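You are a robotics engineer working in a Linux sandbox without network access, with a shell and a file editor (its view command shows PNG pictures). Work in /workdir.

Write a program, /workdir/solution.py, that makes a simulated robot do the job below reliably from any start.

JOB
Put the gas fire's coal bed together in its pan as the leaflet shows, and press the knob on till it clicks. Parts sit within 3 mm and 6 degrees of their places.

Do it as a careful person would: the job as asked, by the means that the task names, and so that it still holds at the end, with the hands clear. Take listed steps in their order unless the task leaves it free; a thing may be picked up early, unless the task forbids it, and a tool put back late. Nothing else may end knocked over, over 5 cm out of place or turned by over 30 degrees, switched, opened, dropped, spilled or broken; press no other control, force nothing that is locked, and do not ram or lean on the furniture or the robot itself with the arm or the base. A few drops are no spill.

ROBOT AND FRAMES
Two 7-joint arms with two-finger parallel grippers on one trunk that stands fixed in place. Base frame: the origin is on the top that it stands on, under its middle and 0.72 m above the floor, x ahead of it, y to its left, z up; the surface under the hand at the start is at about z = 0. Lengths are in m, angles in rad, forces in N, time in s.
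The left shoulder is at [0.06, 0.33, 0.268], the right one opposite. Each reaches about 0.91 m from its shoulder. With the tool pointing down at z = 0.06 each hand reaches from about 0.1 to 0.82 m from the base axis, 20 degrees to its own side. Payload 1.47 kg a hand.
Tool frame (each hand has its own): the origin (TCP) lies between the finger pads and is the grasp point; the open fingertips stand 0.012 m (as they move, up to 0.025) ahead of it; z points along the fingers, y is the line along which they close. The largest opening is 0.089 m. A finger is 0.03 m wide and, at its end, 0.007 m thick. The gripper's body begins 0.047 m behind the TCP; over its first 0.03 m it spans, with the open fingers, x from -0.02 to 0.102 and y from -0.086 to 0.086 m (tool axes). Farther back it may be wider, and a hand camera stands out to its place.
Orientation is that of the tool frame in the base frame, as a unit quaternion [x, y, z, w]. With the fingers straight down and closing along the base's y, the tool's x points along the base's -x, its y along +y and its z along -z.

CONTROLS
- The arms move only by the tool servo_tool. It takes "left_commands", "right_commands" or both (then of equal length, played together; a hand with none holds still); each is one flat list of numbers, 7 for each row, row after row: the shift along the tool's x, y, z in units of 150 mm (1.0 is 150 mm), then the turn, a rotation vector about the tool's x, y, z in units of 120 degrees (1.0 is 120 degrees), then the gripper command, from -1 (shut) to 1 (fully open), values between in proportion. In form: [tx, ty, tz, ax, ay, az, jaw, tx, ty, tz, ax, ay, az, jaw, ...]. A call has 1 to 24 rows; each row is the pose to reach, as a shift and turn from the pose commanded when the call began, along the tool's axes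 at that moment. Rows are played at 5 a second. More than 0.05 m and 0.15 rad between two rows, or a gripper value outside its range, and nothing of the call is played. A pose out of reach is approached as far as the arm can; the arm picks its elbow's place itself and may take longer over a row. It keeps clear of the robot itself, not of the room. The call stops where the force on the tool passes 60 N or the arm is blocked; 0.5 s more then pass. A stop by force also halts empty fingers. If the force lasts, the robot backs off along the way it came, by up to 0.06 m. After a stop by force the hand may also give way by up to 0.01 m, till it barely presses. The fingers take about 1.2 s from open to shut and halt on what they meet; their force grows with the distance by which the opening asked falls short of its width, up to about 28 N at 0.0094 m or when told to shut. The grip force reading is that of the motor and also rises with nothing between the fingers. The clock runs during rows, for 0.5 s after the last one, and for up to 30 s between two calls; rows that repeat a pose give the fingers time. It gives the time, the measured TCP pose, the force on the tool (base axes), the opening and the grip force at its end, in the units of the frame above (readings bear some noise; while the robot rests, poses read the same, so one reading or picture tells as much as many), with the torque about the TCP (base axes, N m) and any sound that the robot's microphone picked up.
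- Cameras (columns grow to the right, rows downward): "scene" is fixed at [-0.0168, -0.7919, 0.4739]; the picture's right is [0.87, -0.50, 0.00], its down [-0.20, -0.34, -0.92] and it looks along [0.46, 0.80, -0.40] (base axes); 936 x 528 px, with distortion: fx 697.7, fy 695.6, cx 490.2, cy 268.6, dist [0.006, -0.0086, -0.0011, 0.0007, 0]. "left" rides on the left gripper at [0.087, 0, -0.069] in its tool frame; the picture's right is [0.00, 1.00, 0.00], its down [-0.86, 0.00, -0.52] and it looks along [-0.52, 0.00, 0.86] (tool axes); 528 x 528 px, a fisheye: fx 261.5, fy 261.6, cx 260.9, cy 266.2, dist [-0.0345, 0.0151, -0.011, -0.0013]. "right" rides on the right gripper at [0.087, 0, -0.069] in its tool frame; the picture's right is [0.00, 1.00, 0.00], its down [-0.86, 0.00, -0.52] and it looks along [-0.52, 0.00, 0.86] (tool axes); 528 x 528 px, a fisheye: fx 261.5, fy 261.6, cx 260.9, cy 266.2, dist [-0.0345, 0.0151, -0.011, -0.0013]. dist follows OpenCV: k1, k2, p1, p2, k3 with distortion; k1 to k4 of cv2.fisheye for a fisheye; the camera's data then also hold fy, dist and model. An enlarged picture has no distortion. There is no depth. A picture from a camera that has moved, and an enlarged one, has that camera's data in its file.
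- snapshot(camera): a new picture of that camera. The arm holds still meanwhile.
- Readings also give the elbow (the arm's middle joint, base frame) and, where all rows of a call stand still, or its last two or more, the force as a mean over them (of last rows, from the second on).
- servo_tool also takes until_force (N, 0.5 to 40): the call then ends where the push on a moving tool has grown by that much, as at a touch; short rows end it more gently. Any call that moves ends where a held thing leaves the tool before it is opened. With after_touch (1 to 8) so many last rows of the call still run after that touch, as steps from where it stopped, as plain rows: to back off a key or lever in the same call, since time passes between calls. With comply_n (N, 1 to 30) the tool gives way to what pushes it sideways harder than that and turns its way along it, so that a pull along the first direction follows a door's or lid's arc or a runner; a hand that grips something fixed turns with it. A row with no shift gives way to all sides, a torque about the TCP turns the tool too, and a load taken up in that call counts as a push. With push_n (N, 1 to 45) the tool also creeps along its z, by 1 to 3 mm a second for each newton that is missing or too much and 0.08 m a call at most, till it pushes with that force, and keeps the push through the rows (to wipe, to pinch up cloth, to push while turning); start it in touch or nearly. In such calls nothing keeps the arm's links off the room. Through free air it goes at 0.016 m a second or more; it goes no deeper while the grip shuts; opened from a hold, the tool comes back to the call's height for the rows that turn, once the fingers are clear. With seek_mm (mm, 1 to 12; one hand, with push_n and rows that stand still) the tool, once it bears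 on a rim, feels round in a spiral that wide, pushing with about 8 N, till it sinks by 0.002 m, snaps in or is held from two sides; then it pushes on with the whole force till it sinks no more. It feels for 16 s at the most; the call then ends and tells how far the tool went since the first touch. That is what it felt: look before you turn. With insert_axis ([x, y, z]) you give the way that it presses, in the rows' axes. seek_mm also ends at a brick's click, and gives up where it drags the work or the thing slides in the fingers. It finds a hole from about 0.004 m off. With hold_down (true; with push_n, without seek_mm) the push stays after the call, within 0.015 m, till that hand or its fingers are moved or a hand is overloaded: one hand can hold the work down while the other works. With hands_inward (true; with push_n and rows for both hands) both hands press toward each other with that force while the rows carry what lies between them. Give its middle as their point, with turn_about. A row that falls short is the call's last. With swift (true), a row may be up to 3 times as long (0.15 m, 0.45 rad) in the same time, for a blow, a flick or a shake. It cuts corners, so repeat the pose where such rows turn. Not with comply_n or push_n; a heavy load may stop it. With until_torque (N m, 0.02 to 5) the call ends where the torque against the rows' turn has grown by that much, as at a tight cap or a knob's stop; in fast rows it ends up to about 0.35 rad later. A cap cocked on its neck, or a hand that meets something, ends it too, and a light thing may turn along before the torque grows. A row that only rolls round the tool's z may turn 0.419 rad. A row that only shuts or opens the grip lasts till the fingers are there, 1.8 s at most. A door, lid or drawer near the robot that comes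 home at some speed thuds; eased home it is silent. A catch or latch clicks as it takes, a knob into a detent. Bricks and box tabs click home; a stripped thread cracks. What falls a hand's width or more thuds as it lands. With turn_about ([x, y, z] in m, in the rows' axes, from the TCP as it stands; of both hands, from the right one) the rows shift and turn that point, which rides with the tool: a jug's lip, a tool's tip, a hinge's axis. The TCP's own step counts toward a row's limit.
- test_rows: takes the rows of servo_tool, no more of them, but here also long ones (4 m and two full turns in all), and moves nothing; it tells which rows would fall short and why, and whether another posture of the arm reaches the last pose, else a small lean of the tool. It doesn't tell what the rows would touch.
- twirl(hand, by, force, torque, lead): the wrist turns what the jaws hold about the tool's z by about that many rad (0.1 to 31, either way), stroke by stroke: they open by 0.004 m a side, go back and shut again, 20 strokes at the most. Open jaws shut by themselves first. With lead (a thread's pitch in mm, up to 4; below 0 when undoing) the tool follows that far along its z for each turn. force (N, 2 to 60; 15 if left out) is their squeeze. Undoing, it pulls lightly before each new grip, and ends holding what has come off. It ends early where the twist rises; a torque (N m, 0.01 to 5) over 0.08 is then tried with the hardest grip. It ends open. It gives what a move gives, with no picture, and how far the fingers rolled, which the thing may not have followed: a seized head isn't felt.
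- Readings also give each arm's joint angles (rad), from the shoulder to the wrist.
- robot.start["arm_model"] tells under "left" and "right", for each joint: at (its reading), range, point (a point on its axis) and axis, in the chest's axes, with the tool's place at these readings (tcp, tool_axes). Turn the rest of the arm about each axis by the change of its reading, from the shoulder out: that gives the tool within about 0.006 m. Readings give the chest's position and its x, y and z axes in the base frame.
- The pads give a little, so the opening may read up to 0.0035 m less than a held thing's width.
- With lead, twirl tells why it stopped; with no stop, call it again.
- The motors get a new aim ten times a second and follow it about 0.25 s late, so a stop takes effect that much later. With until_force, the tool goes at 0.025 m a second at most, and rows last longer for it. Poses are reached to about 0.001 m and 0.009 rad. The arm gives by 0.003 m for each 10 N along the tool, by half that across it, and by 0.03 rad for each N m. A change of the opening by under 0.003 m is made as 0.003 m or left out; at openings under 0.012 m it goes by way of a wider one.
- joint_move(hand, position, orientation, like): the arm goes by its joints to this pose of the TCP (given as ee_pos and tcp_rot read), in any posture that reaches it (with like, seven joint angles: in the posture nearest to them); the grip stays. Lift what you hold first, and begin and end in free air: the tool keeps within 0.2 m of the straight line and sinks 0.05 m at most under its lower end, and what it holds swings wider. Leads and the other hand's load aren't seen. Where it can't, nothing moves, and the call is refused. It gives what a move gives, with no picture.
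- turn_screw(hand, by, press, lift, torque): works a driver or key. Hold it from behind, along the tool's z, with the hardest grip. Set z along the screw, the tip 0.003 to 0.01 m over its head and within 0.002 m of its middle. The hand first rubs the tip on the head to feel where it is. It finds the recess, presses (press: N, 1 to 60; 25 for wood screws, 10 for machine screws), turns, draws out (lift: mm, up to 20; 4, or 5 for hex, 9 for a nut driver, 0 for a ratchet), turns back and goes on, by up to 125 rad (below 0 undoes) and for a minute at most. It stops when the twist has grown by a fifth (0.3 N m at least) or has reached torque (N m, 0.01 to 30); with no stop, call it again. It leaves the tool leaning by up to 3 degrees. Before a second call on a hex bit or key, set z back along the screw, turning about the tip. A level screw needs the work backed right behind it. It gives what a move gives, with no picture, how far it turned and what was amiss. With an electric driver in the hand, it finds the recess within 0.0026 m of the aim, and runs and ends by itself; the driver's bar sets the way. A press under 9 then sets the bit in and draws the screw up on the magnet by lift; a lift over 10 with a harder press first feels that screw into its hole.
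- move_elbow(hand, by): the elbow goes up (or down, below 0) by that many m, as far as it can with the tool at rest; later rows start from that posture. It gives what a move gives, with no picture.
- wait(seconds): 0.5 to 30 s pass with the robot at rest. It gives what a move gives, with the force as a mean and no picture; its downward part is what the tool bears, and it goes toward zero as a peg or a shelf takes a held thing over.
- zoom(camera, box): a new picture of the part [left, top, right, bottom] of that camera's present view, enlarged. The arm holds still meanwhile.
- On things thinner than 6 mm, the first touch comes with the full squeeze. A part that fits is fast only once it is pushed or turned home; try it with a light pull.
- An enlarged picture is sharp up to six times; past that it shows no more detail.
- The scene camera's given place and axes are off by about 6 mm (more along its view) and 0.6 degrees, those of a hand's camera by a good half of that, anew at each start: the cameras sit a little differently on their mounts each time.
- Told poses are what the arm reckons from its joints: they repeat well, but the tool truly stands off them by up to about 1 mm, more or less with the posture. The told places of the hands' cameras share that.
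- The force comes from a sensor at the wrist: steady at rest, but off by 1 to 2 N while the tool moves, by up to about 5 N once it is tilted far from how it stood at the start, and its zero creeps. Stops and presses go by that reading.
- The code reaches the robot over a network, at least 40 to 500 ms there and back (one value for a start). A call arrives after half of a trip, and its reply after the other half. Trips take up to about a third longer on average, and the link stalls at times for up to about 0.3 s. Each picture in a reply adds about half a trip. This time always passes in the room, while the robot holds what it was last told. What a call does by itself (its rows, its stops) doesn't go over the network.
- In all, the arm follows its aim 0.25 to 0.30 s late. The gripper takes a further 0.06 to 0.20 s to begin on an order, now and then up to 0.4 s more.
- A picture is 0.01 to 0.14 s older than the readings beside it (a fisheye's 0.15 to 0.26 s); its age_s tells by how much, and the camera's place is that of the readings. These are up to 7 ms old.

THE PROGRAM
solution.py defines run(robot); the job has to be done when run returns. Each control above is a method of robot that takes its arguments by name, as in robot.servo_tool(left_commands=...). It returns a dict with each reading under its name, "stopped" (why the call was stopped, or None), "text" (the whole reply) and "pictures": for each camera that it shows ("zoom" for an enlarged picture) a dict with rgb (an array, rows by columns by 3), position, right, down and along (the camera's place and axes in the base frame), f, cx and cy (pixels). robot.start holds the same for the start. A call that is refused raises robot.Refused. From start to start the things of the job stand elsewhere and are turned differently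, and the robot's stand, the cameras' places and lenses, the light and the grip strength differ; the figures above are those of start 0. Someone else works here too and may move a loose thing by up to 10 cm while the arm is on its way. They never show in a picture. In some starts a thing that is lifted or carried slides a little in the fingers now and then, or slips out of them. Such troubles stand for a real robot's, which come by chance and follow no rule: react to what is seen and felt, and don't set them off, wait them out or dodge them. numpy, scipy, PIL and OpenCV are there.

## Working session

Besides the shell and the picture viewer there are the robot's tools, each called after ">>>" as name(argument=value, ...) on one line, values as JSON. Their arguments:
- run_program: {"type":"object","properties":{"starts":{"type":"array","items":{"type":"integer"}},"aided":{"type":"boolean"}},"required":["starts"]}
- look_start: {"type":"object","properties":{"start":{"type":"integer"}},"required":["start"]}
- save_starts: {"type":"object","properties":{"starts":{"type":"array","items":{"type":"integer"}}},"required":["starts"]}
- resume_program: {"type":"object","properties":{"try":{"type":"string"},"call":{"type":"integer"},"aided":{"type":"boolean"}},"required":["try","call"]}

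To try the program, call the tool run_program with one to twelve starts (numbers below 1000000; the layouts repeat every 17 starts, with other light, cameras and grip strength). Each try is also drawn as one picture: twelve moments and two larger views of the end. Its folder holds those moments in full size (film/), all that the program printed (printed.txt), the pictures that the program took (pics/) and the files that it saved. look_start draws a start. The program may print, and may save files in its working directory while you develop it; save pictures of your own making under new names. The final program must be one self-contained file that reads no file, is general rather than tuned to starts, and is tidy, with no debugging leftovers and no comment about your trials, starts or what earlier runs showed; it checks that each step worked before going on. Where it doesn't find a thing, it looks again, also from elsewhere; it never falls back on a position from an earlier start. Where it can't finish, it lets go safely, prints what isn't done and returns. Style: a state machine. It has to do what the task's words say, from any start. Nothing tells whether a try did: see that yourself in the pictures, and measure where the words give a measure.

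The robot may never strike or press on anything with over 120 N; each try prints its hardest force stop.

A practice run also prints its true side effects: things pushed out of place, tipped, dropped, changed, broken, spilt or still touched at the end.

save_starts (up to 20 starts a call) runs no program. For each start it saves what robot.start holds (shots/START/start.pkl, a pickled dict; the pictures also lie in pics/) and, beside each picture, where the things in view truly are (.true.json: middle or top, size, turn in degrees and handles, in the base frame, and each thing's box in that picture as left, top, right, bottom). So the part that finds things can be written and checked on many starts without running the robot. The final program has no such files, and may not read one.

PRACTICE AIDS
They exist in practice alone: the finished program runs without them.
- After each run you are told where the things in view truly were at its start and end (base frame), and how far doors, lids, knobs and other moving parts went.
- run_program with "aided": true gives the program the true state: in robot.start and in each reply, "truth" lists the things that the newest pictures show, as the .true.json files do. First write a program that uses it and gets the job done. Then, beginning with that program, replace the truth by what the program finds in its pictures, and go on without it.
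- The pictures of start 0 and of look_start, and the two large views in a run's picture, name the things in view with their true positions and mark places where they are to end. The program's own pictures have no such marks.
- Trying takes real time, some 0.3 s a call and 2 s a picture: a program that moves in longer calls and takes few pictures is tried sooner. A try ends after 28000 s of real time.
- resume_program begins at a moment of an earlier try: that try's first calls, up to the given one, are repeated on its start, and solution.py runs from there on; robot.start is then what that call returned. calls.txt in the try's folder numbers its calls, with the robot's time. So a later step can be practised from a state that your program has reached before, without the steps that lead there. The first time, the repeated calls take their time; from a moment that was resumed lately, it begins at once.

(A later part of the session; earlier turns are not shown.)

```bash
cd /workdir && cat src/g_scene.py
```

```text
# ---------------------------------------------------------------- what is known, and looking for the rest

LEVELS = (0.0, 0.034, 0.07)

# Places to look from, for either arm: radius, bearing, outward tilt and twist.
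SURVEYS = ([(0.36, bearing, 0.0, -1.3) for bearing in (0.75, 0.0, -0.75)],
           [(0.25, bearing, 0.0, 0.0) for bearing in (-1.1, 0.0, 1.1)] + [(0.46, 0.5, 0.0, 0.0), (0.46, -0.4, 0.0, 0.0)],
           [(0.32, bearing, 0.5, 0.0) for bearing in (0.7, 0.0, -0.7)])


@functools.lru_cache(maxsize=14)
def overhead_of(view, height):
    return Overhead(view, height)


class Scene:
    """The things found so far, and the moves of the arms that serve to look at them."""

    def __init__(self, arms):
        self.arms, self.active = arms, arms[0]
        self.robot_parts = [Thing(COLUMN, pose((*arm.shoulder[:2], 0))) for arm in arms] + [Thing(MAST, pose())]
        self.things, self.seated, self.strayed, self.ruled_out = [], [], [], []
        self.pan, self.table, self.ground, self.beyond = None, 0.0, None, []
        self.on_table = [thing.middle[:2] for thing in self.robot_parts]

    def of_kind(self, kind):
        return [thing for thing in self.things if thing.kind is kind]

    def loose_parts(self):
        return [thing for thing in self.things if thing.kind.depth and thing not in self.seated]

    def others(self, thing):
        return [other for other in self.things + self.robot_parts + self.beyond if other is not thing]

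    def forget(self, part):
        """Note that a part is not where it was."""
        self.things.remove(part)
        self.strayed.append(part)

    def partner(self, arm):
        return self.arms[arm is self.arms[0]]

    def around(self, arm, thing):
        """The other things, with the other hand."""
        partner = self.partner(arm)
        return self.others(thing) + [hand_at(partner.tool, partner.opening)]

    def over_table(self, points):
        """Which points lie between things that stand on the table, and so are on it too."""
        sides = ConvexHull(self.on_table).equations
        return (points[..., :2] @ sides[:, :2].T + sides[:, 2]).max(axis=-1) < 0.001

    def table_grid(self):
        grid = np.array(list(itertools.product(np.arange(0.1, 0.7, 0.03), np.arange(-1.0, 1.0, 0.03))))
        return grid[self.over_table(grid)]

    def from_robot(self, point):
        return min(np.linalg.norm((point - part.middle)[:2]) for part in self.robot_parts)

    def hemmed_in(self, part):
        """Whether a part stands between an arm's column and the pan, where the laid bed would keep the hand off it."""
        by_column = clearance(part.middle[None], self.robot_parts) < 0.06
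        return by_column and self.pan.gap(part.surface) < 0.12 and part.kind not in HOLDERS

    # -- moving about

    def ways(self, arm, end):
        """Ways to a pose round all known things."""
        points = whole_hand(max(arm.opening, arm.order))
        if arm.load:
            points = np.vstack([points, Thing(arm.load.kind, arm.in_hand).surface])
        lowest = CRUISE if not arm.load and apart(arm.aim, end)[0] > 0.12 else 0.0
        return routes(arm, arm.aim, end, points, self.around(arm, arm.load), self.table, lowest)

    def travel(self, arm, end):
        """Go to a pose by the first way that the arm can follow. Tells whether the tool got there."""
        return next((arm.play(poses) for poses in self.ways(arm, end) if arm.can_follow(poses)), False)

    def park(self, arm):
        if apart(arm.aim, arm.parked)[0] > 0.01 and not self.travel(arm, arm.parked):
            radius, bearing, *_, twist = arm.polar(arm.aim)
            aloft = arm.placed([np.clip(radius, 0.26, 0.42), bearing, arm.parked[2, 3], 0, 0, twist / 2])
            if not self.travel(arm, aloft):
                arm.play(next(self.ways(arm, aloft), line(arm.aim, raised(arm.aim, 0.1))), until_force=15)
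        strange = np.abs(np.array(arm.read("joint angles")) - PARKED_JOINTS).max() > 1.2
        if (strange or apart(arm.aim, arm.parked)[0] > 0.01) and arm.aim[2, 3] > 0.3:
            arm.unwind()

    def use(self, arm):
        """Make room for an arm."""
        self.park(self.partner(arm))
        self.active = arm

    def look_at(self, target, distance, heading, slant=False):
        """A view down on a point by the handier arm, or None."""
        def bother(arm):
            return np.linalg.norm(target[:2] - arm.shoulder[:2]) + (0.0 if arm is self.active else 0.35)

        for arm in sorted(self.arms, key=bother):
            for T in viewpoints(arm, target, distance, self.others(None), heading, slant)[:3]:
                self.use(arm)
                if self.travel(arm, T):
                    return arm.look()
        return None

    def look_round(self, target, distance, turns, slant=False):
        """Views on a point from several sides."""
        views = (self.look_at(target, distance, self.active.polar(pose(target))[1] + turn, slant) for turn in turns)
        return [view for view in views if view]

    def survey(self, arm, stations):
        self.use(arm)
        arm.order = FULL_OPENING
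        poses = [arm.placed([radius, arm.side * bearing, 0.34, 0, -tilt, arm.side * twist])
                 for radius, bearing, tilt, twist in stations]
        return [arm.look() for T in poses if self.travel(arm, T)]

    # -- finding

    def find_table_edges(self, views):
        edges = edge_map([overhead_of(view, self.table) for view in views], self.table, self.of_kind(LEAFLET))
        found = [(kind, table_edge(edges, self.table, *where)) for kind, *where in BOUNDS]
        self.beyond = [Thing(kind, edge) for kind, edge in found if edge is not None]

    def within_reach(self, points):
        distances = [np.linalg.norm(points[:, :2] - arm.shoulder[:2], axis=1) for arm in self.arms]
        return (np.min(distances, axis=0) < 0.75) & (points[:, 0] > -0.05)

    def belongs(self, views, thing):
        """From 0 to 1: how surely a thing is on the pan's table, by being near the pan or by the top round it."""
        if thing.kind is PAN or self.pan.gap(thing.middle[None]) < thing.kind.radius + 0.05:
            return 1.0
        if self.ground is None:
            return 0.0
        colours = colours_around(views, thing, self.table)
        return min(1.0, 0.3 + 2 * likeness(colours, [self.ground]).mean()) if len(colours) else 0.5

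    def fits_in(self, thing):
        return not any(collide(thing, other) for other in self.others(thing))

    def floats(self, thing):
        return min(thing.kind.lowest(thing.pose) - self.table, clearance(thing.surface, self.others(thing))) > 0.015

    def seeds(self, views, kind, near, fallen):
        """Rough poses at which single views seem to show a thing of a kind besides the known ones."""
        known = self.others(None)

        def free(points):
            ok = self.within_reach(points)
            if near is not None:
                ok &= np.linalg.norm(points[:, :2] - near[:2], axis=1) < 0.22
            for other in known:
                ok &= other.kind.shape.depth_of(apply(inv(other.pose), points)) < 0.002
            return ok

        def rough(rests, count):
            plane = self.table + (0.2 if kind is LEAFLET else 0.0)
            return [(view, guess) for view in views for rest in rests
                    for guess in overhead_of(view, plane).candidates(kind, raised(rest, self.table), free, count)]

        spread = RESTING if self.pan else RESTING * (1, 1, 5, 1, 1, 1)
        standing = raised(kind.lies[0], HOLDER_FLOOR if kind in HOLDERS else 0.0)
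        seeds = [refine([view], guess, known, spread) for view, guess in rough([standing], 4)]
        if fallen:
            lying = rough([raised(lie, level) for lie in kind.lies for level in LEVELS], 2)
            lying.sort(key=lambda pair: -pair[1].score)
            seeds += [refine([view], guess, known, LOOSE, (10, 6, 3, 2)) for view, guess in lying[:48]]
        seeds.sort(key=lambda thing: -thing.score)
        holder, places = HOLDERS.get(kind, (None, ()))
        holders = [thing for thing in self.things + self.ruled_out if thing.kind is holder]
        return [Thing(kind, thing.pose @ place) for thing in holders for place in places] + seeds

    def guesses(self, views, kind, near=None, fallen=False):
        """Things of a kind that the views together seem to show, the likeliest first."""
        spread = LOOSE if fallen else RESTING if self.pan else RESTING * (1, 1, 5, 1, 1, 1)
        tried, found = [], []
        for seed in self.seeds(views, kind, near, fallen):
            showing = [view for view in views if in_sight(view, seed)]
            if showing and len(tried) < 14 and not any(alike(seed, other) for other in tried + self.ruled_out):
                tried.append(seed)
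                thing = refine(showing, seed, self.others(None), spread, (10, 6, 3, 1.5) if fallen else (6, 3, 1.5))
                if kind is LEAFLET:
                    thing = round_about(showing, thing, self.others(None))
                thing.score *= self.belongs(showing, thing) * (0.5 if fallen and self.floats(thing) else 1.0)
                if thing.score > FAINT and self.fits_in(thing):
                    found.append(thing)
        centre = self.pan.middle if self.pan else np.zeros(3)
        return sorted(found, key=lambda thing: 0.6 * max(0.5, np.linalg.norm(thing.middle - centre)) - thing.score)

    def closer(self, guess):
        """A thing as near views from several sides show it, in whatever way it lies."""
        kind, others, distance = guess.kind, self.others(guess), 0.07 + guess.kind.radius
        views = self.look_round(guess.middle, distance, (1.0, -1.0))
        if not views:
            return guess
        starts = spun(settled(guess, self.table), 18 if kind is COAL else 2)
        if not kind.turns:
            starts += spun(Thing(kind, pose(guess.middle - kind.middle)), len(starts))
        thing = best_of(views, starts, others, RESTING * (1, 1, 2, 1, 1, 1), (10, 5, 3, 1.5))
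        thing = lengthwise(views, thing, others, RESTING)
        if kind.depth and (thing.score < PLAIN or lean_of(thing.pose) > 0.01):
            views += self.look_round(thing.middle, distance, (-1.9, 0.0, 1.9), slant=True)
            thing = refine(views, thing, others, RESTING, (3, 1.5))
            lying = best_of(views, [guess, thing], others, LOOSE, (8, 4, 2, 1.5))
            lying = lengthwise(views, lying, others, LOOSE) if kind.turns else tumbled(views, lying, others)
            if lying.score > 1.08 * thing.score:
                thing = lying
        thing = settled(rolled_right(views, thing, others), self.table)
        thing.score *= self.belongs(views, thing)
        return thing

    def find(self, kind, views, near=None, fallen=False):
        """Look for one more thing of a kind in these views, and from close by where they leave doubt."""
        large, holder = kind in (PAN, LEAFLET), kind in (RACK, STAND)
        guesses = self.guesses(views, kind, near, fallen)
        fresh = (guess for guess in guesses if not any(alike(guess, other, 0.02, 0.3) for other in self.ruled_out))
        for guess in itertools.islice(fresh, 1 if holder else 3):
            thing = guess if large or (guess.score > SURE and not fallen) else self.closer(guess)
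            thing = thing if large else settled(thing, self.table)
            if thing.score > (FAIR if large else GOOD) and self.fits_in(thing):
                self.things.append(thing)
                self.add_holder(thing, views)
                if not holder:
                    self.on_table.append(thing.middle[:2])
                return thing
            if not large:
                self.ruled_out.append(guess)
        return None

    def add_holder(self, part, views):
        """Note the holder in which a part stands, if it isn't known yet."""
        holder, places = HOLDERS.get(part.kind, (None, ()))
        if holder and lean_of(part.pose) < 0.05 and clearance(part.pose[None, :3, 3], self.of_kind(holder)) > 0:
            starts = [Thing(holder, holder.resting(part.pose @ inv(place), self.table)) for place in places]
            thing = best_of([view for view in views if in_sight(view, part)] or views, starts, self.things)
            if thing.score > FAIR and self.fits_in(thing):
                self.things.append(thing)

    def review(self, views, near):
        """Bring the loose things round a point up to date, and forget the parts that are there no more."""
        gone = []
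        for thing in self.of_kind(RACK) + self.of_kind(STAND) + self.loose_parts():
            showing = [view for view in views if in_sight(view, thing)]
            if showing and np.linalg.norm((thing.middle - near)[:2]) < 0.3 + thing.kind.radius:
                seen = refine(showing, thing, self.others(thing), RESTING, (10, 5, 3, 1.5), 0.6)
                if seen.score > GOOD:
                    thing.pose = settled(seen, self.table).pose
                elif thing.kind.depth and seen.score < FAIR:
                    gone.append(thing)
        self.things = [thing for thing in self.things if thing not in gone]
        self.strayed += [part for part in gone if not self.find(part.kind, views, part.middle)]
        self.ruled_out = []

    def hunt(self, kind, near=None):
        """Look for a thing of a kind afresh: round a point if one is given, then all over the table."""
        self.ruled_out, fallen = [], kind.depth > 0
        if near is not None:
            views = self.look_round(np.r_[near[:2], self.table], 0.22, (1.0, 0.0, -1.0))
            self.review(views, near)
            if thing := self.find(kind, views, near, fallen):
                return thing
        for stations in SURVEYS:
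            for arm in (self.active, self.partner(self.active)):
                if thing := self.find(kind, self.survey(arm, stations), None, fallen):
                    return thing
        return None

    # -- the pan

    def calibrate(self, arm):
        """Look at the pan from three sides to learn how the hand's camera sits. Gives the views if that worked."""
        self.use(arm)
        radius, bearing = arm.polar(self.pan.pose)[:2]
        views = []
        for twist, tilt_x, tilt_y, distance in ((-1.5, -0.3, 0, 0.27), (1.5, 0.3, 0, 0.27), (0, 0, -0.25, 0.19)):
            over = arm.placed([radius, bearing, self.table, tilt_x, tilt_y, twist]) @ pose((-0.04, 0, -distance))
            polar = arm.polar(over)
            polar[0] = max(polar[0], 0.2)
            while polar[0] > 0.2 and (arm.stretch(arm.placed(polar)) > ARM_LONGEST - 0.04 or clearance(
                    apply(arm.placed(polar), whole_hand(FULL_OPENING)), self.others(None)) < CLEAR):
                polar[0] -= 0.01
            if self.travel(arm, arm.placed(polar)):
                views.append(arm.look())
        if len(views) < 2:
            return []
        steps = np.vstack([np.zeros(3), ring(15, 0, n=4), ring(60, 0, n=4)])
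        fits = [calibrate(views, Thing(PAN, self.pan.pose @ pose(step)), self.others(self.pan)) for step in steps]
        correction, pan = max(fits, key=lambda fit: fit[1].score)
        if pan.score < GOOD:
            return []
        arm.mount, self.pan.pose, self.table = arm.mount @ correction, pan.pose, pan.pose[2, 3]
        self.ground = (np.median(colours_around(views, pan, self.table), axis=0), (0.45, 0.15, 0.05))
        return views

    def shift_pan(self, where):
        for thing in self.seated:
            thing.pose = where @ inv(self.pan.pose) @ thing.pose
        self.pan.pose = where

    def follow_pan(self, views):
        """Bring the pan's pose up to date from near views. Tells whether they show it about where it was."""
        level = Thing(PAN, flat(*self.pan.pose[:2, 3], self.table, yaw_of(self.pan.pose)))
        pan = refine(views, level, self.others(self.pan), PAN_DRIFT, (4, 2, 1.5), 0.0)
        if pan.score < GOOD:
            starts = [Thing(PAN, shifted(level.pose, step)) for step in ring(10, 0, n=6)]
            pushed = best_of(views, starts, self.others(self.pan), RESTING, (10, 5, 3, 1.5), 0.0)
            if pushed.score > max(FAIR, 1.25 * pan.score):
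                pan = pushed
        if pan.score > FAINT:
            self.shift_pan(pan.pose)
        return pan.score > FAINT

    def find_pan_again(self):
        """Look whether the pan is still at its place, and for it elsewhere if not. Tells whether it was found."""
        if self.follow_pan(self.look_round(self.pan.middle, 0.2, (1.0, -1.0))):
            return True
        known = [self.pan] + self.seated
        self.things = [thing for thing in self.things if thing not in known]
        found = self.hunt(PAN, self.pan.middle)
        self.things = known + [thing for thing in self.things if thing is not found]
        if found:
            self.shift_pan(found.pose)
        return found is not None

    # -- checking

    def recheck(self, view, thing):
        """Bring a thing's pose up to date from a near view. Tells whether it is still about there."""
        upright = lean_of(thing.pose) < 0.01
        starts = spun(thing) if thing.kind is COAL and upright else [thing]
        spread = RESTING * (0.5, 0.5, 0.15, 1, 1, 0.5) if upright else LOOSE * 0.35
        others = self.around(view.arm, thing)
        seen = lengthwise([view], best_of([view], starts, others, spread), others, spread)
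        if seen.score > FAIR:
            thing.pose = settled(seen, self.table).pose
        return seen.score > FAIR

    def sits(self, thing, foot):
        """Look whether a part is in its seat, given in the pan's frame, and note where it is."""
        kind, others, views = thing.kind, self.others(thing), []
        heading = yaw_of(self.active.aim)
        for turn in (0.8, -0.8, 2.4):
            view = self.look_at(apply(self.pan.pose @ foot, kind.middle), 0.06 + 0.7 * kind.radius, heading + turn)
            if not view:
                continue
            views.append(view)
            self.follow_pan(views)
            seat = self.pan.pose @ foot
            inside = refine(views, Thing(kind, seat), others, IN_SEAT, (3, 2, 1.5))
            starts = [thing, inside] + [Thing(kind, raised(seat, share * kind.depth)) for share in (0.5, 1)]
            free = lengthwise(views, best_of(views, starts, others, LOOSE * 0.6, (6, 3, 2, 1.5)), others, LOOSE * 0.6)
            seen = rolled_right(views, inside if inside.score > 0.9 * free.score else free, others)
            thing.pose, thing.score = seen.pose, seen.score
            if seen.score > (0.6 if kind is COAL else FAIR) and in_place(seen, seat):
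                return True
        seen = self.closer(thing)
        thing.pose, thing.score = seen.pose, seen.score
        return seen.score > GOOD and in_place(seen, self.pan.pose @ foot)
```

```bash
cd /workdir && cat src/h_job.py src/i_run.py
```

```text
# ---------------------------------------------------------------- the job

MOST_ATTEMPTS = 14
LIFT, HOVER, MOST_SLIDE = 0.015, 0.010, 0.008
KNOB_PUSH = 45

# Where to try, from the seat's middle in the pan's frame, while a part lands on the seat's rim.
PROBES = 1.2 * MM * np.array([(0, 0, 0), (0, 0, 0), (0, -1, 0), (0, 1, 0), (1, 0, 0), (-1, 0, 0),
                              (1, 1, 0), (-1, -1, 0), (1, -1, 0), (-1, 1, 0)])


class Job:
    """The state machine. Each state is a method that gives the next one, or None at the end."""

    def __init__(self, robot):
        self.robot, readings = robot, dict(robot.start)
        self.arms = [Arm(robot, readings, name) for name in ("left", "right")]
        self.scene = Scene(self.arms)
        self.views = []
        self.placed = [None] * len(STEPS)
        self.attempts = collections.Counter()
        self.step = None                    # the step that the part in work is for; None if it is put aside
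        self.pick = self.goal = self.origin = None
        self.carries = self.misses = 0
        self.inspected = True
        self.trouble = ""

    def run(self):
        state = self.start
        while state:
            try:
                state = state()
            except self.robot.Refused as refusal:
                state = self.report if self.trouble else self.fail(f"the robot refused a call ({refusal})")

    def fail(self, trouble):
        self.trouble = trouble
        return self.finish

    @property
    def arm(self):
        return self.pick.arm

    @property
    def part(self):
        return self.pick.thing

    @property
    def clicked(self):
        return any("snap" in sound or "click" in sound for arm in self.arms for sound in arm.heard)

    # -- getting to know the table

    def start(self):
        for arm in self.arms:
            arm.move(raised(arm.aim, max(0.0, 0.33 - arm.aim[2, 3])))
        for arm in sorted(self.arms, key=lambda arm: -arm.side * arm.polar(arm.aim)[1]):
            self.scene.park(arm)
        return self.find_pan

    def find_pan(self):
        scene = self.scene
        for arm in self.arms:
            views = scene.survey(arm, SURVEYS[0]) or [arm.look()]
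            arm.mount = mount_by_fingers(views)
            self.views += views
        best = max(self.views, key=lambda view: max((pan.score for pan in scene.guesses([view], PAN)), default=0))
        scene.pan = scene.find(PAN, [best]) or scene.hunt(PAN)
        if not scene.pan:
            return self.fail("the pan was not found")
        scene.table = scene.pan.pose[2, 3]
        if not scene.find(LEAFLET, self.views):
            scene.hunt(LEAFLET)
        return self.calibrate

    def calibrate(self):
        views = [view for arm in self.arms[::-1] for view in self.scene.calibrate(arm) or self.scene.calibrate(arm)]
        self.views += views
        return self.take_stock if views else self.fail("the cameras got no good view of the pan")

    def take_stock(self):
        scene, parts = self.scene, [kind for kind, _ in STEPS]
        for leaflet in scene.of_kind(LEAFLET):
            showing = [view for view in self.views if in_sight(view, leaflet)]
            leaflet.pose = round_about(showing or self.views, leaflet, [scene.pan]).pose
        scene.find_table_edges(self.views)
        for kind in parts[:2] + [STAND, RACK] + parts[2:]:
            scene.find(kind, self.views)
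        for kind in parts:
            if len(scene.of_kind(kind)) < parts.count(kind):
                scene.hunt(kind)
        return self.choose

    # -- choosing

    def foot(self, step):
        """A step's seat in the pan's frame. A coal goes midway between its place and the hole under it."""
        kind, foot = STEPS[step]
        for support in self.scene.of_kind(SUPPORT) if kind is COAL else ():
            own = inv(self.scene.pan.pose) @ support.pose
            offsets = (apply(own, [(x, 0, 0) for x in HOLES]) - foot[:3, 3]) * (1, 1, 0)
            foot = shifted(foot, min(offsets, key=np.linalg.norm) / 2)
        return foot

    def seat(self, step):
        return None if step is None else self.scene.pan.pose @ self.foot(step)

    def options(self, step):
        """Series of moves that serve a step, in the order to try them; each with the step, or None if it makes room."""
        scene, kind, seat = self.scene, STEPS[step][0], self.seat(step)
        loose, entering = scene.loose_parts(), [Thing(kind, raised(seat, height)) for height in (0.0, 0.025)]
        wanted = [part for part in loose if part.kind is kind]
        blocking = [part for part in loose if clearance(part.surface, entering) < 0.003]
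        groups = []
        if step == 0 and self.attempts[step] <= 4:
            groups.append(([part for part in loose if part not in wanted and scene.hemmed_in(part)], None))
        if len(blocking) > 1 or any(part not in wanted for part in blocking):
            groups.append((blocking, None))
        groups += [([part for part in blocking if part in wanted], step),
                   ([part for part in wanted if scene.pan.gap(part.surface) < 0.02], step), (wanted, step)]
        for (group, purpose), tight in itertools.product(groups, (False, True)):
            yield moves(scene, group, self.seat(purpose), tight), purpose
        for part in wanted:
            yield Planner(scene, part, None).shoves(), None
        near_by = [part for part in loose if clearance(part.surface, wanted + entering) < 0.035]
        yield moves(scene, [part for part in near_by if part not in wanted] or near_by, None), None

    def choose(self):
        scene = self.scene
        if scene.strayed:
            return self.seek
        if not self.inspected:
            return self.inspect
        if all(self.placed):
            return self.finish if self.clicked and self.attempts["press"] else self.press
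        step = self.placed.index(None)
        kind = STEPS[step][0]
        self.attempts[step] += 1
        if self.attempts[step] > MOST_ATTEMPTS:
            return self.fail(f"the {kind.name} would not go into its place")
        if not any(thing.kind is kind for thing in scene.loose_parts()):
            return self.choose if scene.hunt(kind) else self.fail(f"no {kind.name} was found")
        for series, self.step in self.options(step):
            for self.pick, self.goal in series:
                scene.use(self.arm)
                if self.feasible():
                    return self.approach
        self.attempts["stuck", step] += 1
        if self.attempts["stuck", step] > 2:
            return self.fail(f"there is no way to take the {kind.name} to its place")
        scene.forget(next(part for part in scene.loose_parts() if part.kind is kind))
        return self.seek

    def feasible(self):
        """Ask the robot whether the arm can go to the part and on to the goal."""
        arm, scene, hand = self.arm, self.scene, whole_hand(self.pick.opening)
        pick, place = self.part.pose @ self.pick.grip.tool, self.goal.place @ self.pick.grip.tool
        rise = self.part.kind.depth + LIFT
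        lifted = arm.lifted(pick, rise)
        there = next(routes(arm, arm.aim, backed(pick, LOOK_BACK), hand, scene.others(None), scene.table, CRUISE), None)
        if self.goal.way == "shove":
            return there and arm.can_follow(there, [pick, place], [backed(place, LOOK_BACK)])
        over = next(routes(arm, lifted, raised(place, rise), hand, scene.others(self.part), scene.table), None)
        return there and over and arm.can_follow(there, [pick, lifted], over, [place])

    # -- taking a part

    def come_near(self, pick):
        pick.arm.order = pick.opening
        return self.scene.travel(pick.arm, backed(pick.thing.pose @ pick.grip.tool, LOOK_BACK))

    def back_off(self, arm):
        arm.move(backed(arm.aim, LOOK_BACK), 0.02)

    def take(self, pick):
        """Go in and close the fingers on a part. Tells whether they hold it; if not, the hand has backed off."""
        _, thing, arm, grip, opening = pick
        expected, target = Thing(thing.kind, thing.pose), thing.pose @ grip.tool
        arm.move(backed(target, LOOK_BACK - 0.01))
        if arm.move(target, 0.005, until_force=10) and self.scene.recheck(arm.look(), thing):
            if alike(thing, expected, 0.004, 0.1):
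                arm.grip(0.0)
                if abs(arm.opening - grip.width) < 0.006:
                    arm.load, arm.gripped, arm.slide = thing, inv(grip.tool), np.zeros(6)
                    return True
                arm.grip(opening)
        self.back_off(arm)
        return False

    def let_go(self, arm):
        if arm.load:
            arm.load.pose, arm.load = arm.tool @ arm.in_hand, None
        arm.grip(arm.opening + ROOM_TO_RELEASE + 0.002)
        self.back_off(arm)

    def watch_part(self):
        """Look how the held part sits in the fingers. Gives the view, or None if they are empty."""
        arm, part = self.arm, self.part
        view = arm.look()
        if not arm.holding:
            return None
        slide, part.score = sighted_in_hand(view, part.kind, arm.gripped, arm.slide)
        if part.score > FAINT:
            arm.slide = slide
        part.pose = view.tool @ arm.in_hand
        return view

    def approach(self):
        planned = Thing(self.part.kind, self.part.pose)
        if not self.come_near(self.pick):
            self.scene.park(self.arm)
            return self.choose
        if not self.scene.recheck(self.arm.look(), self.part):
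            return self.look_again
        if not alike(self.part, planned, 0.006, 0.12) or apart(self.part.pose, planned.pose)[1] > 0.25:
            return self.choose
        return self.shove if self.goal.way == "shove" else self.grasp

    def shove(self):
        """Push a part that can't be gripped gently to where there is more room."""
        arm, start = self.arm, backed(self.arm.aim, -LOOK_BACK)
        arm.grip(0.0)
        if arm.move(start, 0.005, until_force=6):
            arm.move(self.goal.place @ self.pick.grip.tool, 0.005, until_force=6)
            self.part.pose = shifted(self.part.pose, arm.tool[:3, 3] - start[:3, 3])
        self.back_off(arm)
        return self.locate

    def grasp(self):
        return self.lift if self.take(self.pick) else self.locate

    def lift(self):
        arm = self.arm
        for each in self.arms:
            each.heard.clear()
        self.origin, self.carries = self.part.pose, 0
        if not arm.move(arm.lifted(arm.aim, self.part.kind.depth + LIFT), 0.008, until_force=20) and arm.holding:
            return self.put_down
        if not self.watch_part():
            return self.lost
        return self.carry if arm.slide[2] < MOST_SLIDE else self.put_back

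    def put_back(self):
        """The part has slid toward the fingertips: put it back to take it anew, if it goes back to its place."""
        arm = self.arm
        arm.move(self.tool_for(self.origin, -0.008), 0.002, until_force=4)
        if arm.holding and arm.tool[2, 3] - self.tool_for(self.origin)[2, 3] > 0.005:
            return self.retreat
        self.let_go(arm)
        return self.locate

    # -- carrying it

    def tool_for(self, place, height=0.0):
        """The tool's pose with the held part so far above a place."""
        return raised(place @ inv(self.arm.in_hand), height)

    def carry(self):
        arm, kind = self.arm, self.part.kind
        self.carries += 1
        seat = self.seat(self.step) if self.carries <= 4 else None
        grip = Grip(inv(arm.in_hand), self.pick.grip.width, 0.0)
        ways = {"seat": (kind.depth + 0.025, self.align), "hand": (0.0, self.hand_over), "table": (0.025, self.set_down)}
        for self.goal in Planner(self.scene, self.part, seat, tight=True).goals(arm, grip):
            height, state = ways[self.goal.way]
            if self.scene.travel(arm, self.tool_for(self.goal.place, height)):
                self.goal, self.misses = self.goal._replace(place=inv(self.scene.pan.pose) @ self.goal.place), 0
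                return state
            if not self.watch_part():
                return self.lost
        return self.put_down

    def hand_over(self):
        scene, giver, taking = self.scene, self.arm, self.goal.taker
        if not self.watch_part():
            return self.lost
        if self.come_near(taking) and self.watch_part() and scene.recheck(taking.arm.look(), self.part):
            if self.take(taking):
                self.let_go(giver)
                self.pick = taking
        scene.use(self.arm)
        return self.carry if self.watch_part() else self.lost

    def set_down(self):
        if not self.watch_part():
            return self.lost
        lowest = self.part.kind.lowest(self.part.pose)
        self.arm.move(raised(self.arm.aim, self.scene.table - lowest - 0.01), 0.003, until_force=4)
        self.let_go(self.arm)
        return self.locate

    def lower_to_touch(self, arm):
        arm.move(raised(arm.aim, self.scene.table - arm.aim[2, 3]), 0.005, until_force=5)
        self.let_go(arm)

    def put_down(self):
        """Put the part down where it is."""
        self.lower_to_touch(self.arm)
        self.inspected = False
        return self.locate

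    # -- seating it

    def seated_tool(self, height=0.0):
        return self.tool_for(self.scene.pan.pose @ shifted(self.goal.place, PROBES[self.misses]), height)

    def align(self):
        arm = self.arm
        for _ in range(4):
            view = self.watch_part()
            if not view:
                return self.lost
            if not self.scene.follow_pan([view]):
                self.step, self.inspected = None, False
                return self.carry
            hover = self.seated_tool(self.part.kind.depth + HOVER)
            distance, angle = apart(hover, arm.tool)
            if not arm.move(hover, 0.006, until_force=8):
                return self.retreat
            if distance < 0.003 and angle < 0.025:
                break
        return self.insert

    def retreat(self):
        self.arm.move(raised(self.arm.aim, 0.02), 0.01)
        return self.carry if self.watch_part() else self.lost

    def insert(self):
        arm, depth = self.arm, self.part.kind.depth
        arm.move(self.seated_tool(depth + 0.004), 0.005, until_force=6)
        arm.move(self.seated_tool(-0.01), 0.002, until_force=6)
        if not arm.holding:
            return self.lost
        if arm.tool[2, 3] - self.seated_tool()[2, 3] < 0.5 * depth:
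            return self.release
        if self.misses == len(PROBES) - 1:
            self.step = None
            return self.retreat
        self.misses += 1
        arm.move(raised(arm.aim, HOVER), 0.01)
        return self.align

    def release(self):
        self.let_go(self.arm)
        return self.check

    def check(self):
        """Turned as it was put in, the part has to be at the very place of its step."""
        foot = shifted(self.goal.place, STEPS[self.step][1][:3, 3] - self.goal.place[:3, 3])
        if not self.scene.sits(self.part, foot):
            return self.choose if self.part.score > GOOD else self.look_again
        self.placed[self.step] = self.part
        self.scene.seated.append(self.part)
        return self.choose

    # -- finding a part again

    def lost(self):
        self.let_go(self.arm)
        self.inspected &= self.scene.pan.gap(self.part.middle[None]) > 0.15
        return self.look_again

    def locate(self):
        scene, part = self.scene, self.part
        seen = scene.closer(part)
        if seen.score < GOOD:
            return self.look_again
        part.pose = seen.pose
        return self.choose

    def look_again(self):
        self.scene.forget(self.part)
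        return self.seek

    def seek(self):
        part = self.scene.strayed.pop(0)
        self.attempts["seek"] += 1
        if self.attempts["seek"] > 2 * MOST_ATTEMPTS or not self.scene.hunt(part.kind, part.middle):
            return self.fail(f"the {part.kind.name} was not found again")
        return self.choose

    # -- the end

    def press(self):
        """Push the knob home with shut fingers. They give way sideways, for it binds under a side load."""
        scene, knob = self.scene, self.placed[-1]
        self.attempts["press"] += 1
        if self.attempts["press"] > 4:
            return self.fail("the knob did not click")
        for _, _, arm, grip, _ in presses(scene, knob)[:8]:
            scene.use(arm)
            arm.order, T = 0.0, knob.pose @ grip.tool
            if scene.travel(arm, raised(T, 0.02)):
                arm.grip(0.0)
                arm.move(raised(T, -0.008), 0.003, until_force=6)
                for push, rows in ((KNOB_PUSH, 20), (1, 12)):
                    arm.play([arm.aim] * rows, push_n=push, comply_n=2)
                arm.move(raised(T, 0.04), 0.02)
                break
        self.inspected = False
        return self.choose

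    def inspect(self):
        """Look at each part that was put in; one that has left its seat is to be put in again."""
        scene, self.inspected = self.scene, True
        if not scene.find_pan_again():
            return self.fail("the pan was not found again")
        for step, thing in enumerate(self.placed):
            if not thing or (thing.kind is KNOB and self.clicked):
                continue
            own, place = inv(scene.pan.pose) @ thing.pose, STEPS[step][1]
            foot = min(same_places(thing.kind, place), key=lambda foot: apart(foot, own)[1])
            if not scene.sits(thing, flat(*place[:3, 3], yaw_of(foot if thing.kind.turns else own))):
                self.placed[step] = None
                scene.seated.remove(thing)
                if thing.score < GOOD:
                    scene.forget(thing)
        return self.choose

    def finish(self):
        for arm in (self.scene.active, self.scene.partner(self.scene.active)):
            if arm.holding:
                self.lower_to_touch(arm)
            self.scene.park(arm)
        return self.report

    def report(self):
        undone = [kind.name for (kind, _), thing in zip(STEPS, self.placed) if not thing]
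        if not undone and self.clicked and not self.trouble:
            print("The coal bed is laid and the knob has clicked on.")
            return None
        print(f"Not finished: {self.trouble}. Not in place: {', '.join(undone) or 'nothing'}.",
              f"The knob has {'' if self.clicked and self.placed[-1] else 'not '}clicked on.")
        return None


def run(robot):
    Job(robot).run()
```

```bash
cd /workdir && cat devlog.py build.sh rep.py ed.py; awk 'length>120 {print FILENAME": "FNR": "$0}' src/*.py
```

```text
import pickle as _pickle, time as _time, traceback as _tb
np.set_printoptions(precision=2,suppress=True,linewidth=200)
_F=open("dev.txt","w")
def say(*a): print(*a,file=_F,flush=True)
KINDS={k.name:k for k in (PAN,RACK,STAND,PLAQUE,SUPPORT,CHEEK,FRET,COAL,KNOB)}; KINDS["gas fire leaflet"]=LEAFLET
class Spy:
    def __init__(s, robot):
        s.r=robot; s.start=robot.start; s.Refused=robot.Refused; s.n=0; s.log=[]; s.tag=""; s.job=None
        s.st={k:v for k,v in robot.start.items() if k not in("pictures","arm_model","text")}; s.truth=robot.start.get("truth") or []; s.low={}
    def __getattr__(s, name):
        f=getattr(s.r,name)
        def g(**kw):
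            s.n+=1
            try: r=f(**kw)
            except s.Refused as e: say("      REFUSED",name,s.n,str(e)[:200]); raise
            if name=="test_rows" and "fall short" in r["text"]: say("      test_rows",s.n,r["text"][:160].replace("\n"," "))
            if "push_n" in kw: h="left" if "left_commands" in kw else "right"; say("      push",kw["push_n"],h,r[h+"_ee_pos"],r[h+"_tcp_rot"],r[h+"_wrist_force"])
            if name=="joint_move": say("      joint_move",kw["hand"],s.n,r["stopped"])
            if name not in("snapshot","zoom","test_rows"):
                s.st.update({k:v for k,v in r.items() if k not in("pictures","text","truth")})
                if r.get("heard"): say("      HEARD",r["heard"],"call",s.n)
                if r.get("stopped") and ("as much as was asked" not in r["stopped"] or not s.tag.startswith(("insert","press","set_down"))): say("      STOPPED call",s.n,r["stopped"][:100])
                for h in("left","right"):
                    if h+"_elbow" in r and r[h+"_elbow"][2]<s.low.get(h,(9,))[0]: s.low[h]=(r[h+"_elbow"][2],s.n)
            if r.get("pictures"):
                s.truth=r.get("truth") or []; j=s.job
                k=list(r["pictures"])[0]
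                s.log.append(dict(n=s.n,tag=s.tag,cam=kw.get("camera"),key=k,st=dict(s.st),truth=s.truth,pic={a:b for a,b in r["pictures"][k].items() if a!="rgb"},
                    things=[(t.kind.name,t.pose.copy(),t in j.scene.seated,j.pick is not None and t is j.part) for t in j.scene.things],mounts={a.name:a.mount for a in j.arms},
                    gripped={a.name:(a.gripped,a.slide) for a in j.arms},table=j.scene.table,ground=j.scene.ground,on_table=list(j.scene.on_table),beyond=[(b.kind.name,b.pose) for b in j.scene.beyond]))
            return r
        return g
    def off(s,t):
        ts=[x for x in s.truth if KINDS.get(x["name"]) is t.kind]
        if not ts: return ""
        P=apply(t.pose,t.kind.shape.corners); c=t.middle
        if t.kind is COAL: c=apply(t.pose,(0,0,0.021))
        x=min(ts,key=lambda x:np.linalg.norm(c-x["centre"])); e=(c-x["centre"])*1000
        return "err %s tilt %.0f/%s dyaw %.0f"%(e.round(1),math.degrees(lean_of(t.pose)),x["tilt"],math.degrees(wrap(yaw_of(t.pose)-math.radians(x["yaw"]),2*math.pi/(t.kind.turns or 1))))
def _wrap(cls,name,after):
    f=getattr(cls,name)
    def g(self,*a,**k):
        r=f(self,*a,**k); after(self,r,*a,**k); return r
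    g.__name__=name
    setattr(cls,name,g)
def _t(t): return "%s %.2f at %s lean %.0f"%(t.kind.name,t.score,(t.middle*1000).round(),math.degrees(lean_of(t.pose))) if t else "None"
HOOKS=[]
def run(robot):
    global refine, holes_seen
    hs=holes_seen
    def holes_seen(v,t,o):
        r=hs(v,t,o); say("      holes %.1f lean %.0f views %d"%(r,math.degrees(lean_of(t.pose)),len(v))); return r
    spy=Spy(robot); job=spy.job=Job(spy); t0=_time.process_time(); seq=[]; last={}
    plain=refine
    def refine(views,thing,*a,**k):
        r=plain(views,thing,*a,**k)
        if thing.kind is PAN and a[1:] and a[1] is PAN_DRIFT: last["pan"]=r.score
        return r
    _wrap(Scene,"guesses",lambda s,r,v,k,*a,**kw: say("    guesses",k.name,len(v),[(round(float(t.score),2),(t.middle*1000).round().astype(int).tolist(),round(math.degrees(lean_of(t.pose)))) for t in r[:3]]))
    _wrap(Scene,"closer",lambda s,r,g,*a: say("    closer",_t(r),spy.off(r),"call",spy.n))
    _wrap(Scene,"calibrate",lambda s,r,a: say("    calib",a.name,bool(r),(a.mount[:3,3]*1000).round(1),(rotvec_of(a.mount)*1000).round(1),spy.off(s.pan)))
    _wrap(Scene,"travel",lambda s,r,a,*x,**k: r or say("      travel failed",a.name,a.polar(a.aim),a.polar(x[0]),"call",spy.n))
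    _wrap(Scene,"recheck",lambda s,r,v,t: say("    recheck",r,spy.off(t)))
    _wrap(Scene,"follow_pan",lambda s,r,v: say("    pan",r,"%.2f"%last.get("pan",0),spy.off(s.pan)))
    _wrap(Scene,"find_table_edges",lambda s,r,v: say("    edges",[(b.kind.name[:4],round(float(np.linalg.norm(b.pose[:2,3])),3),round(math.degrees(wrap(yaw_of(b.pose),math.pi/2)),1)) for b in s.beyond],[_t(t) for t in s.of_kind(LEAFLET)]))
    _wrap(Scene,"hunt",lambda s,r,k,*a: say("    HUNT",k.name,_t(r),spy.off(r) if r else ""))
    def watched(j,r):
        if r is None: say("    not held",j.arm.opening); return
        d=j.arm.slide; say("    held %.2f"%j.part.score,"slid",(d[:3]*1000).round(1),np.degrees(d[3:]).round(1),spy.off(j.part))
    _wrap(Job,"watch_part",watched)
    _wrap(Job,"take",lambda j,r,p: r or say("    TAKE FAILED",p.arm.name,spy.st[p.arm.name+"_grip_width"]))
    _wrap(Job,"insert",lambda j,r: say("    ->",r.__name__,"miss",j.misses))
    def sat(s,r,t,foot):
        d=inv(s.pan.pose@foot)@t.pose; say("    sits",r,t.kind.name,"%.2f"%t.score,(d[:3,3]*1000).round(1),"%.1f deg"%math.degrees(turned_from(t,s.pan.pose@foot)),spy.off(t))
    _wrap(Scene,"sits",sat)
    try:
        state=job.start
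        while state:
            name=state.__name__; m=job.pick; spy.tag=name+(" "+m.thing.kind.name if m and name not in("choose","inspect") else "")
            if name not in("choose","release"): say(spy.tag,"call",spy.n,"t %.0f cpu %.0f"%(spy.st["time"],_time.process_time()-t0))
            state=state(); seq.append(name)
            for hook in HOOKS: state=hook(job,name,state) or state
            if m and state and state.__name__=="look_again": say("    TRUTH",[(x["centre"],x["size"],x["yaw"],x["tilt"]) for x in spy.truth if KINDS.get(x["name"]) is m.thing.kind])
            if name=="choose" and state.__name__=="approach": m=job.pick; say("CHOSE",m.thing.kind.name,m.arm.name,"step",job.step,"cost %.1f"%m.cost,"lean %.0f"%math.degrees(lean_of(m.thing.pose@m.grip.tool@TOOL_DOWN)),"width %.3f open %.3f"%(m.grip.width,m.opening))
            if name=="carry" and job.goal: say("    GOAL",job.goal.way,"%.1f"%job.goal.cost,"yaw %.0f"%math.degrees(yaw_of(job.goal.place)),"tilt %.0f"%math.degrees(lean_of(job.goal.place)))
    except Exception: say(_tb.format_exc()); print("CRASH",_tb.format_exc()[-300:])
    finally:
        say("END",job.trouble or "ok","calls",spy.n,"pics",len(spy.log),"t %.0f cpu %.0f"%(spy.st["time"],_time.process_time()-t0),"elbows",spy.low,{k:seq.count(k) for k in("grasp","insert","lost","look_again","locate","hand_over","set_down","press") if seq.count(k)})
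        _pickle.dump(spy.log,open("log.pkl","wb"))
cd /workdir; cat src/[a-h]_*.py devlog.py $1 > solution.py; cat src/[a-i]_*.py > final.py; python lint.py final.py; python -c "import solution"
import sys,glob,re
for d in sorted(glob.glob('runs/'+sys.argv[1]+'*')):
    L=open(d+'/dev.txt').read().split('\n'); print('==',d[5:],re.sub(r"elbows.*?\}","",L[-2])[:190]); state=''; lastn=''
    for l in L[:-2]:
        if l and not l.startswith(' '): state=l
        show=any(k in l for k in('TRUTH','not held','travel failed','REFUSED','sits False','recheck False','Traceback','Error','thud','calib left False','calib right False','STOPPED','TAKE FAILED','HUNT','pan False','GOAL hand','GOAL table','step None','DROP','push 45'))
        m=re.search(r'held (\S+) slid \[(.*?)\] \[(.*?)\] err \[(.*?)\] tilt (\d+)/(\d+)',l)
        if m:
            sl=[float(x) for x in m[2].split()]; er=[float(x) for x in m[4].split()]
            if max(map(abs,er))>3.8 or abs(int(m[5])-int(m[6]))>2 or float(m[1])<0.5 or (len(sys.argv)>2 and max(map(abs,sl))>3): show=True
        m=re.search(r'closer \D+ (\S+) at .*lean (\d+)',l)
        if m and (float(m[1])<0.6 or int(m[2])>0): show=True
        m=re.search(r'-> (\w+) miss (\d+)',l)
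        if m and m[1]!='align' and int(m[2])>2: show=True
        m=re.search(r'sits True \D+ (\S+) ',l)
        if m and float(m[1])<0.5: show=True
        if show: print('  ',' '.join(state.split()[:3])[:20],'|',re.sub(r'np.float64|array|  +',' ',l.strip())[:160])
def edit(name,*pairs):
    import glob
    p=glob.glob('/workdir/src/'+name+'_*.py')[0] if len(name)==1 else '/workdir/'+name
    s=open(p).read()
    for a,b in zip(pairs[::2],pairs[1::2]):
        if s.count(a)!=1: print('!! count',s.count(a),'in',p,':',a[:70]); continue
        s=s.replace(a,b)
    open(p,'w').write(s)
src/d_find.py: 341:         seen = view.shows(uv) & ~hand_screen(mm(view.opening)).hides(apply(back, view.camera[:3, 3]), apply(back, points))
src/f_plan.py: 243:             cost = 120 * max(0.0, 0.08 + 0.6 * self.kind.radius - room) + 6 * np.linalg.norm(spot - self.thing.middle[:2])
src/f_plan.py: 275:         picks, most = sorted(self.picks, key=lambda pick: pick.cost + self.landing(pick.grip)[1]), 20 if self.tight else 6
src/f_plan.py: 300:         for (along, (cost, distance)), turn, lean in itertools.product(best.items(), range(4), (0.0, -0.26, -0.5, 0.26)):
src/f_plan.py: 306:             cost += max(crowding(each, 0.0, self.others, self.table) for each in way) + 6 * abs(lean) + 3 * (turn % 2 == 0)
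src/f_plan.py: 308:             found += [(Pick(effort(arm, T) + effort(arm, way[-1]), thing, arm, grip, 0.0), goal) for arm in self.scene.arms]
src/g_scene.py: 9:            [(0.25, bearing, 0.0, 0.0) for bearing in (-1.1, 0.0, 1.1)] + [(0.46, 0.5, 0.0, 0.0), (0.46, -0.4, 0.0, 0.0)],
src/h_job.py: 265:         ways = {"seat": (kind.depth + 0.025, self.align), "hand": (0.0, self.hand_over), "table": (0.025, self.set_down)}
```

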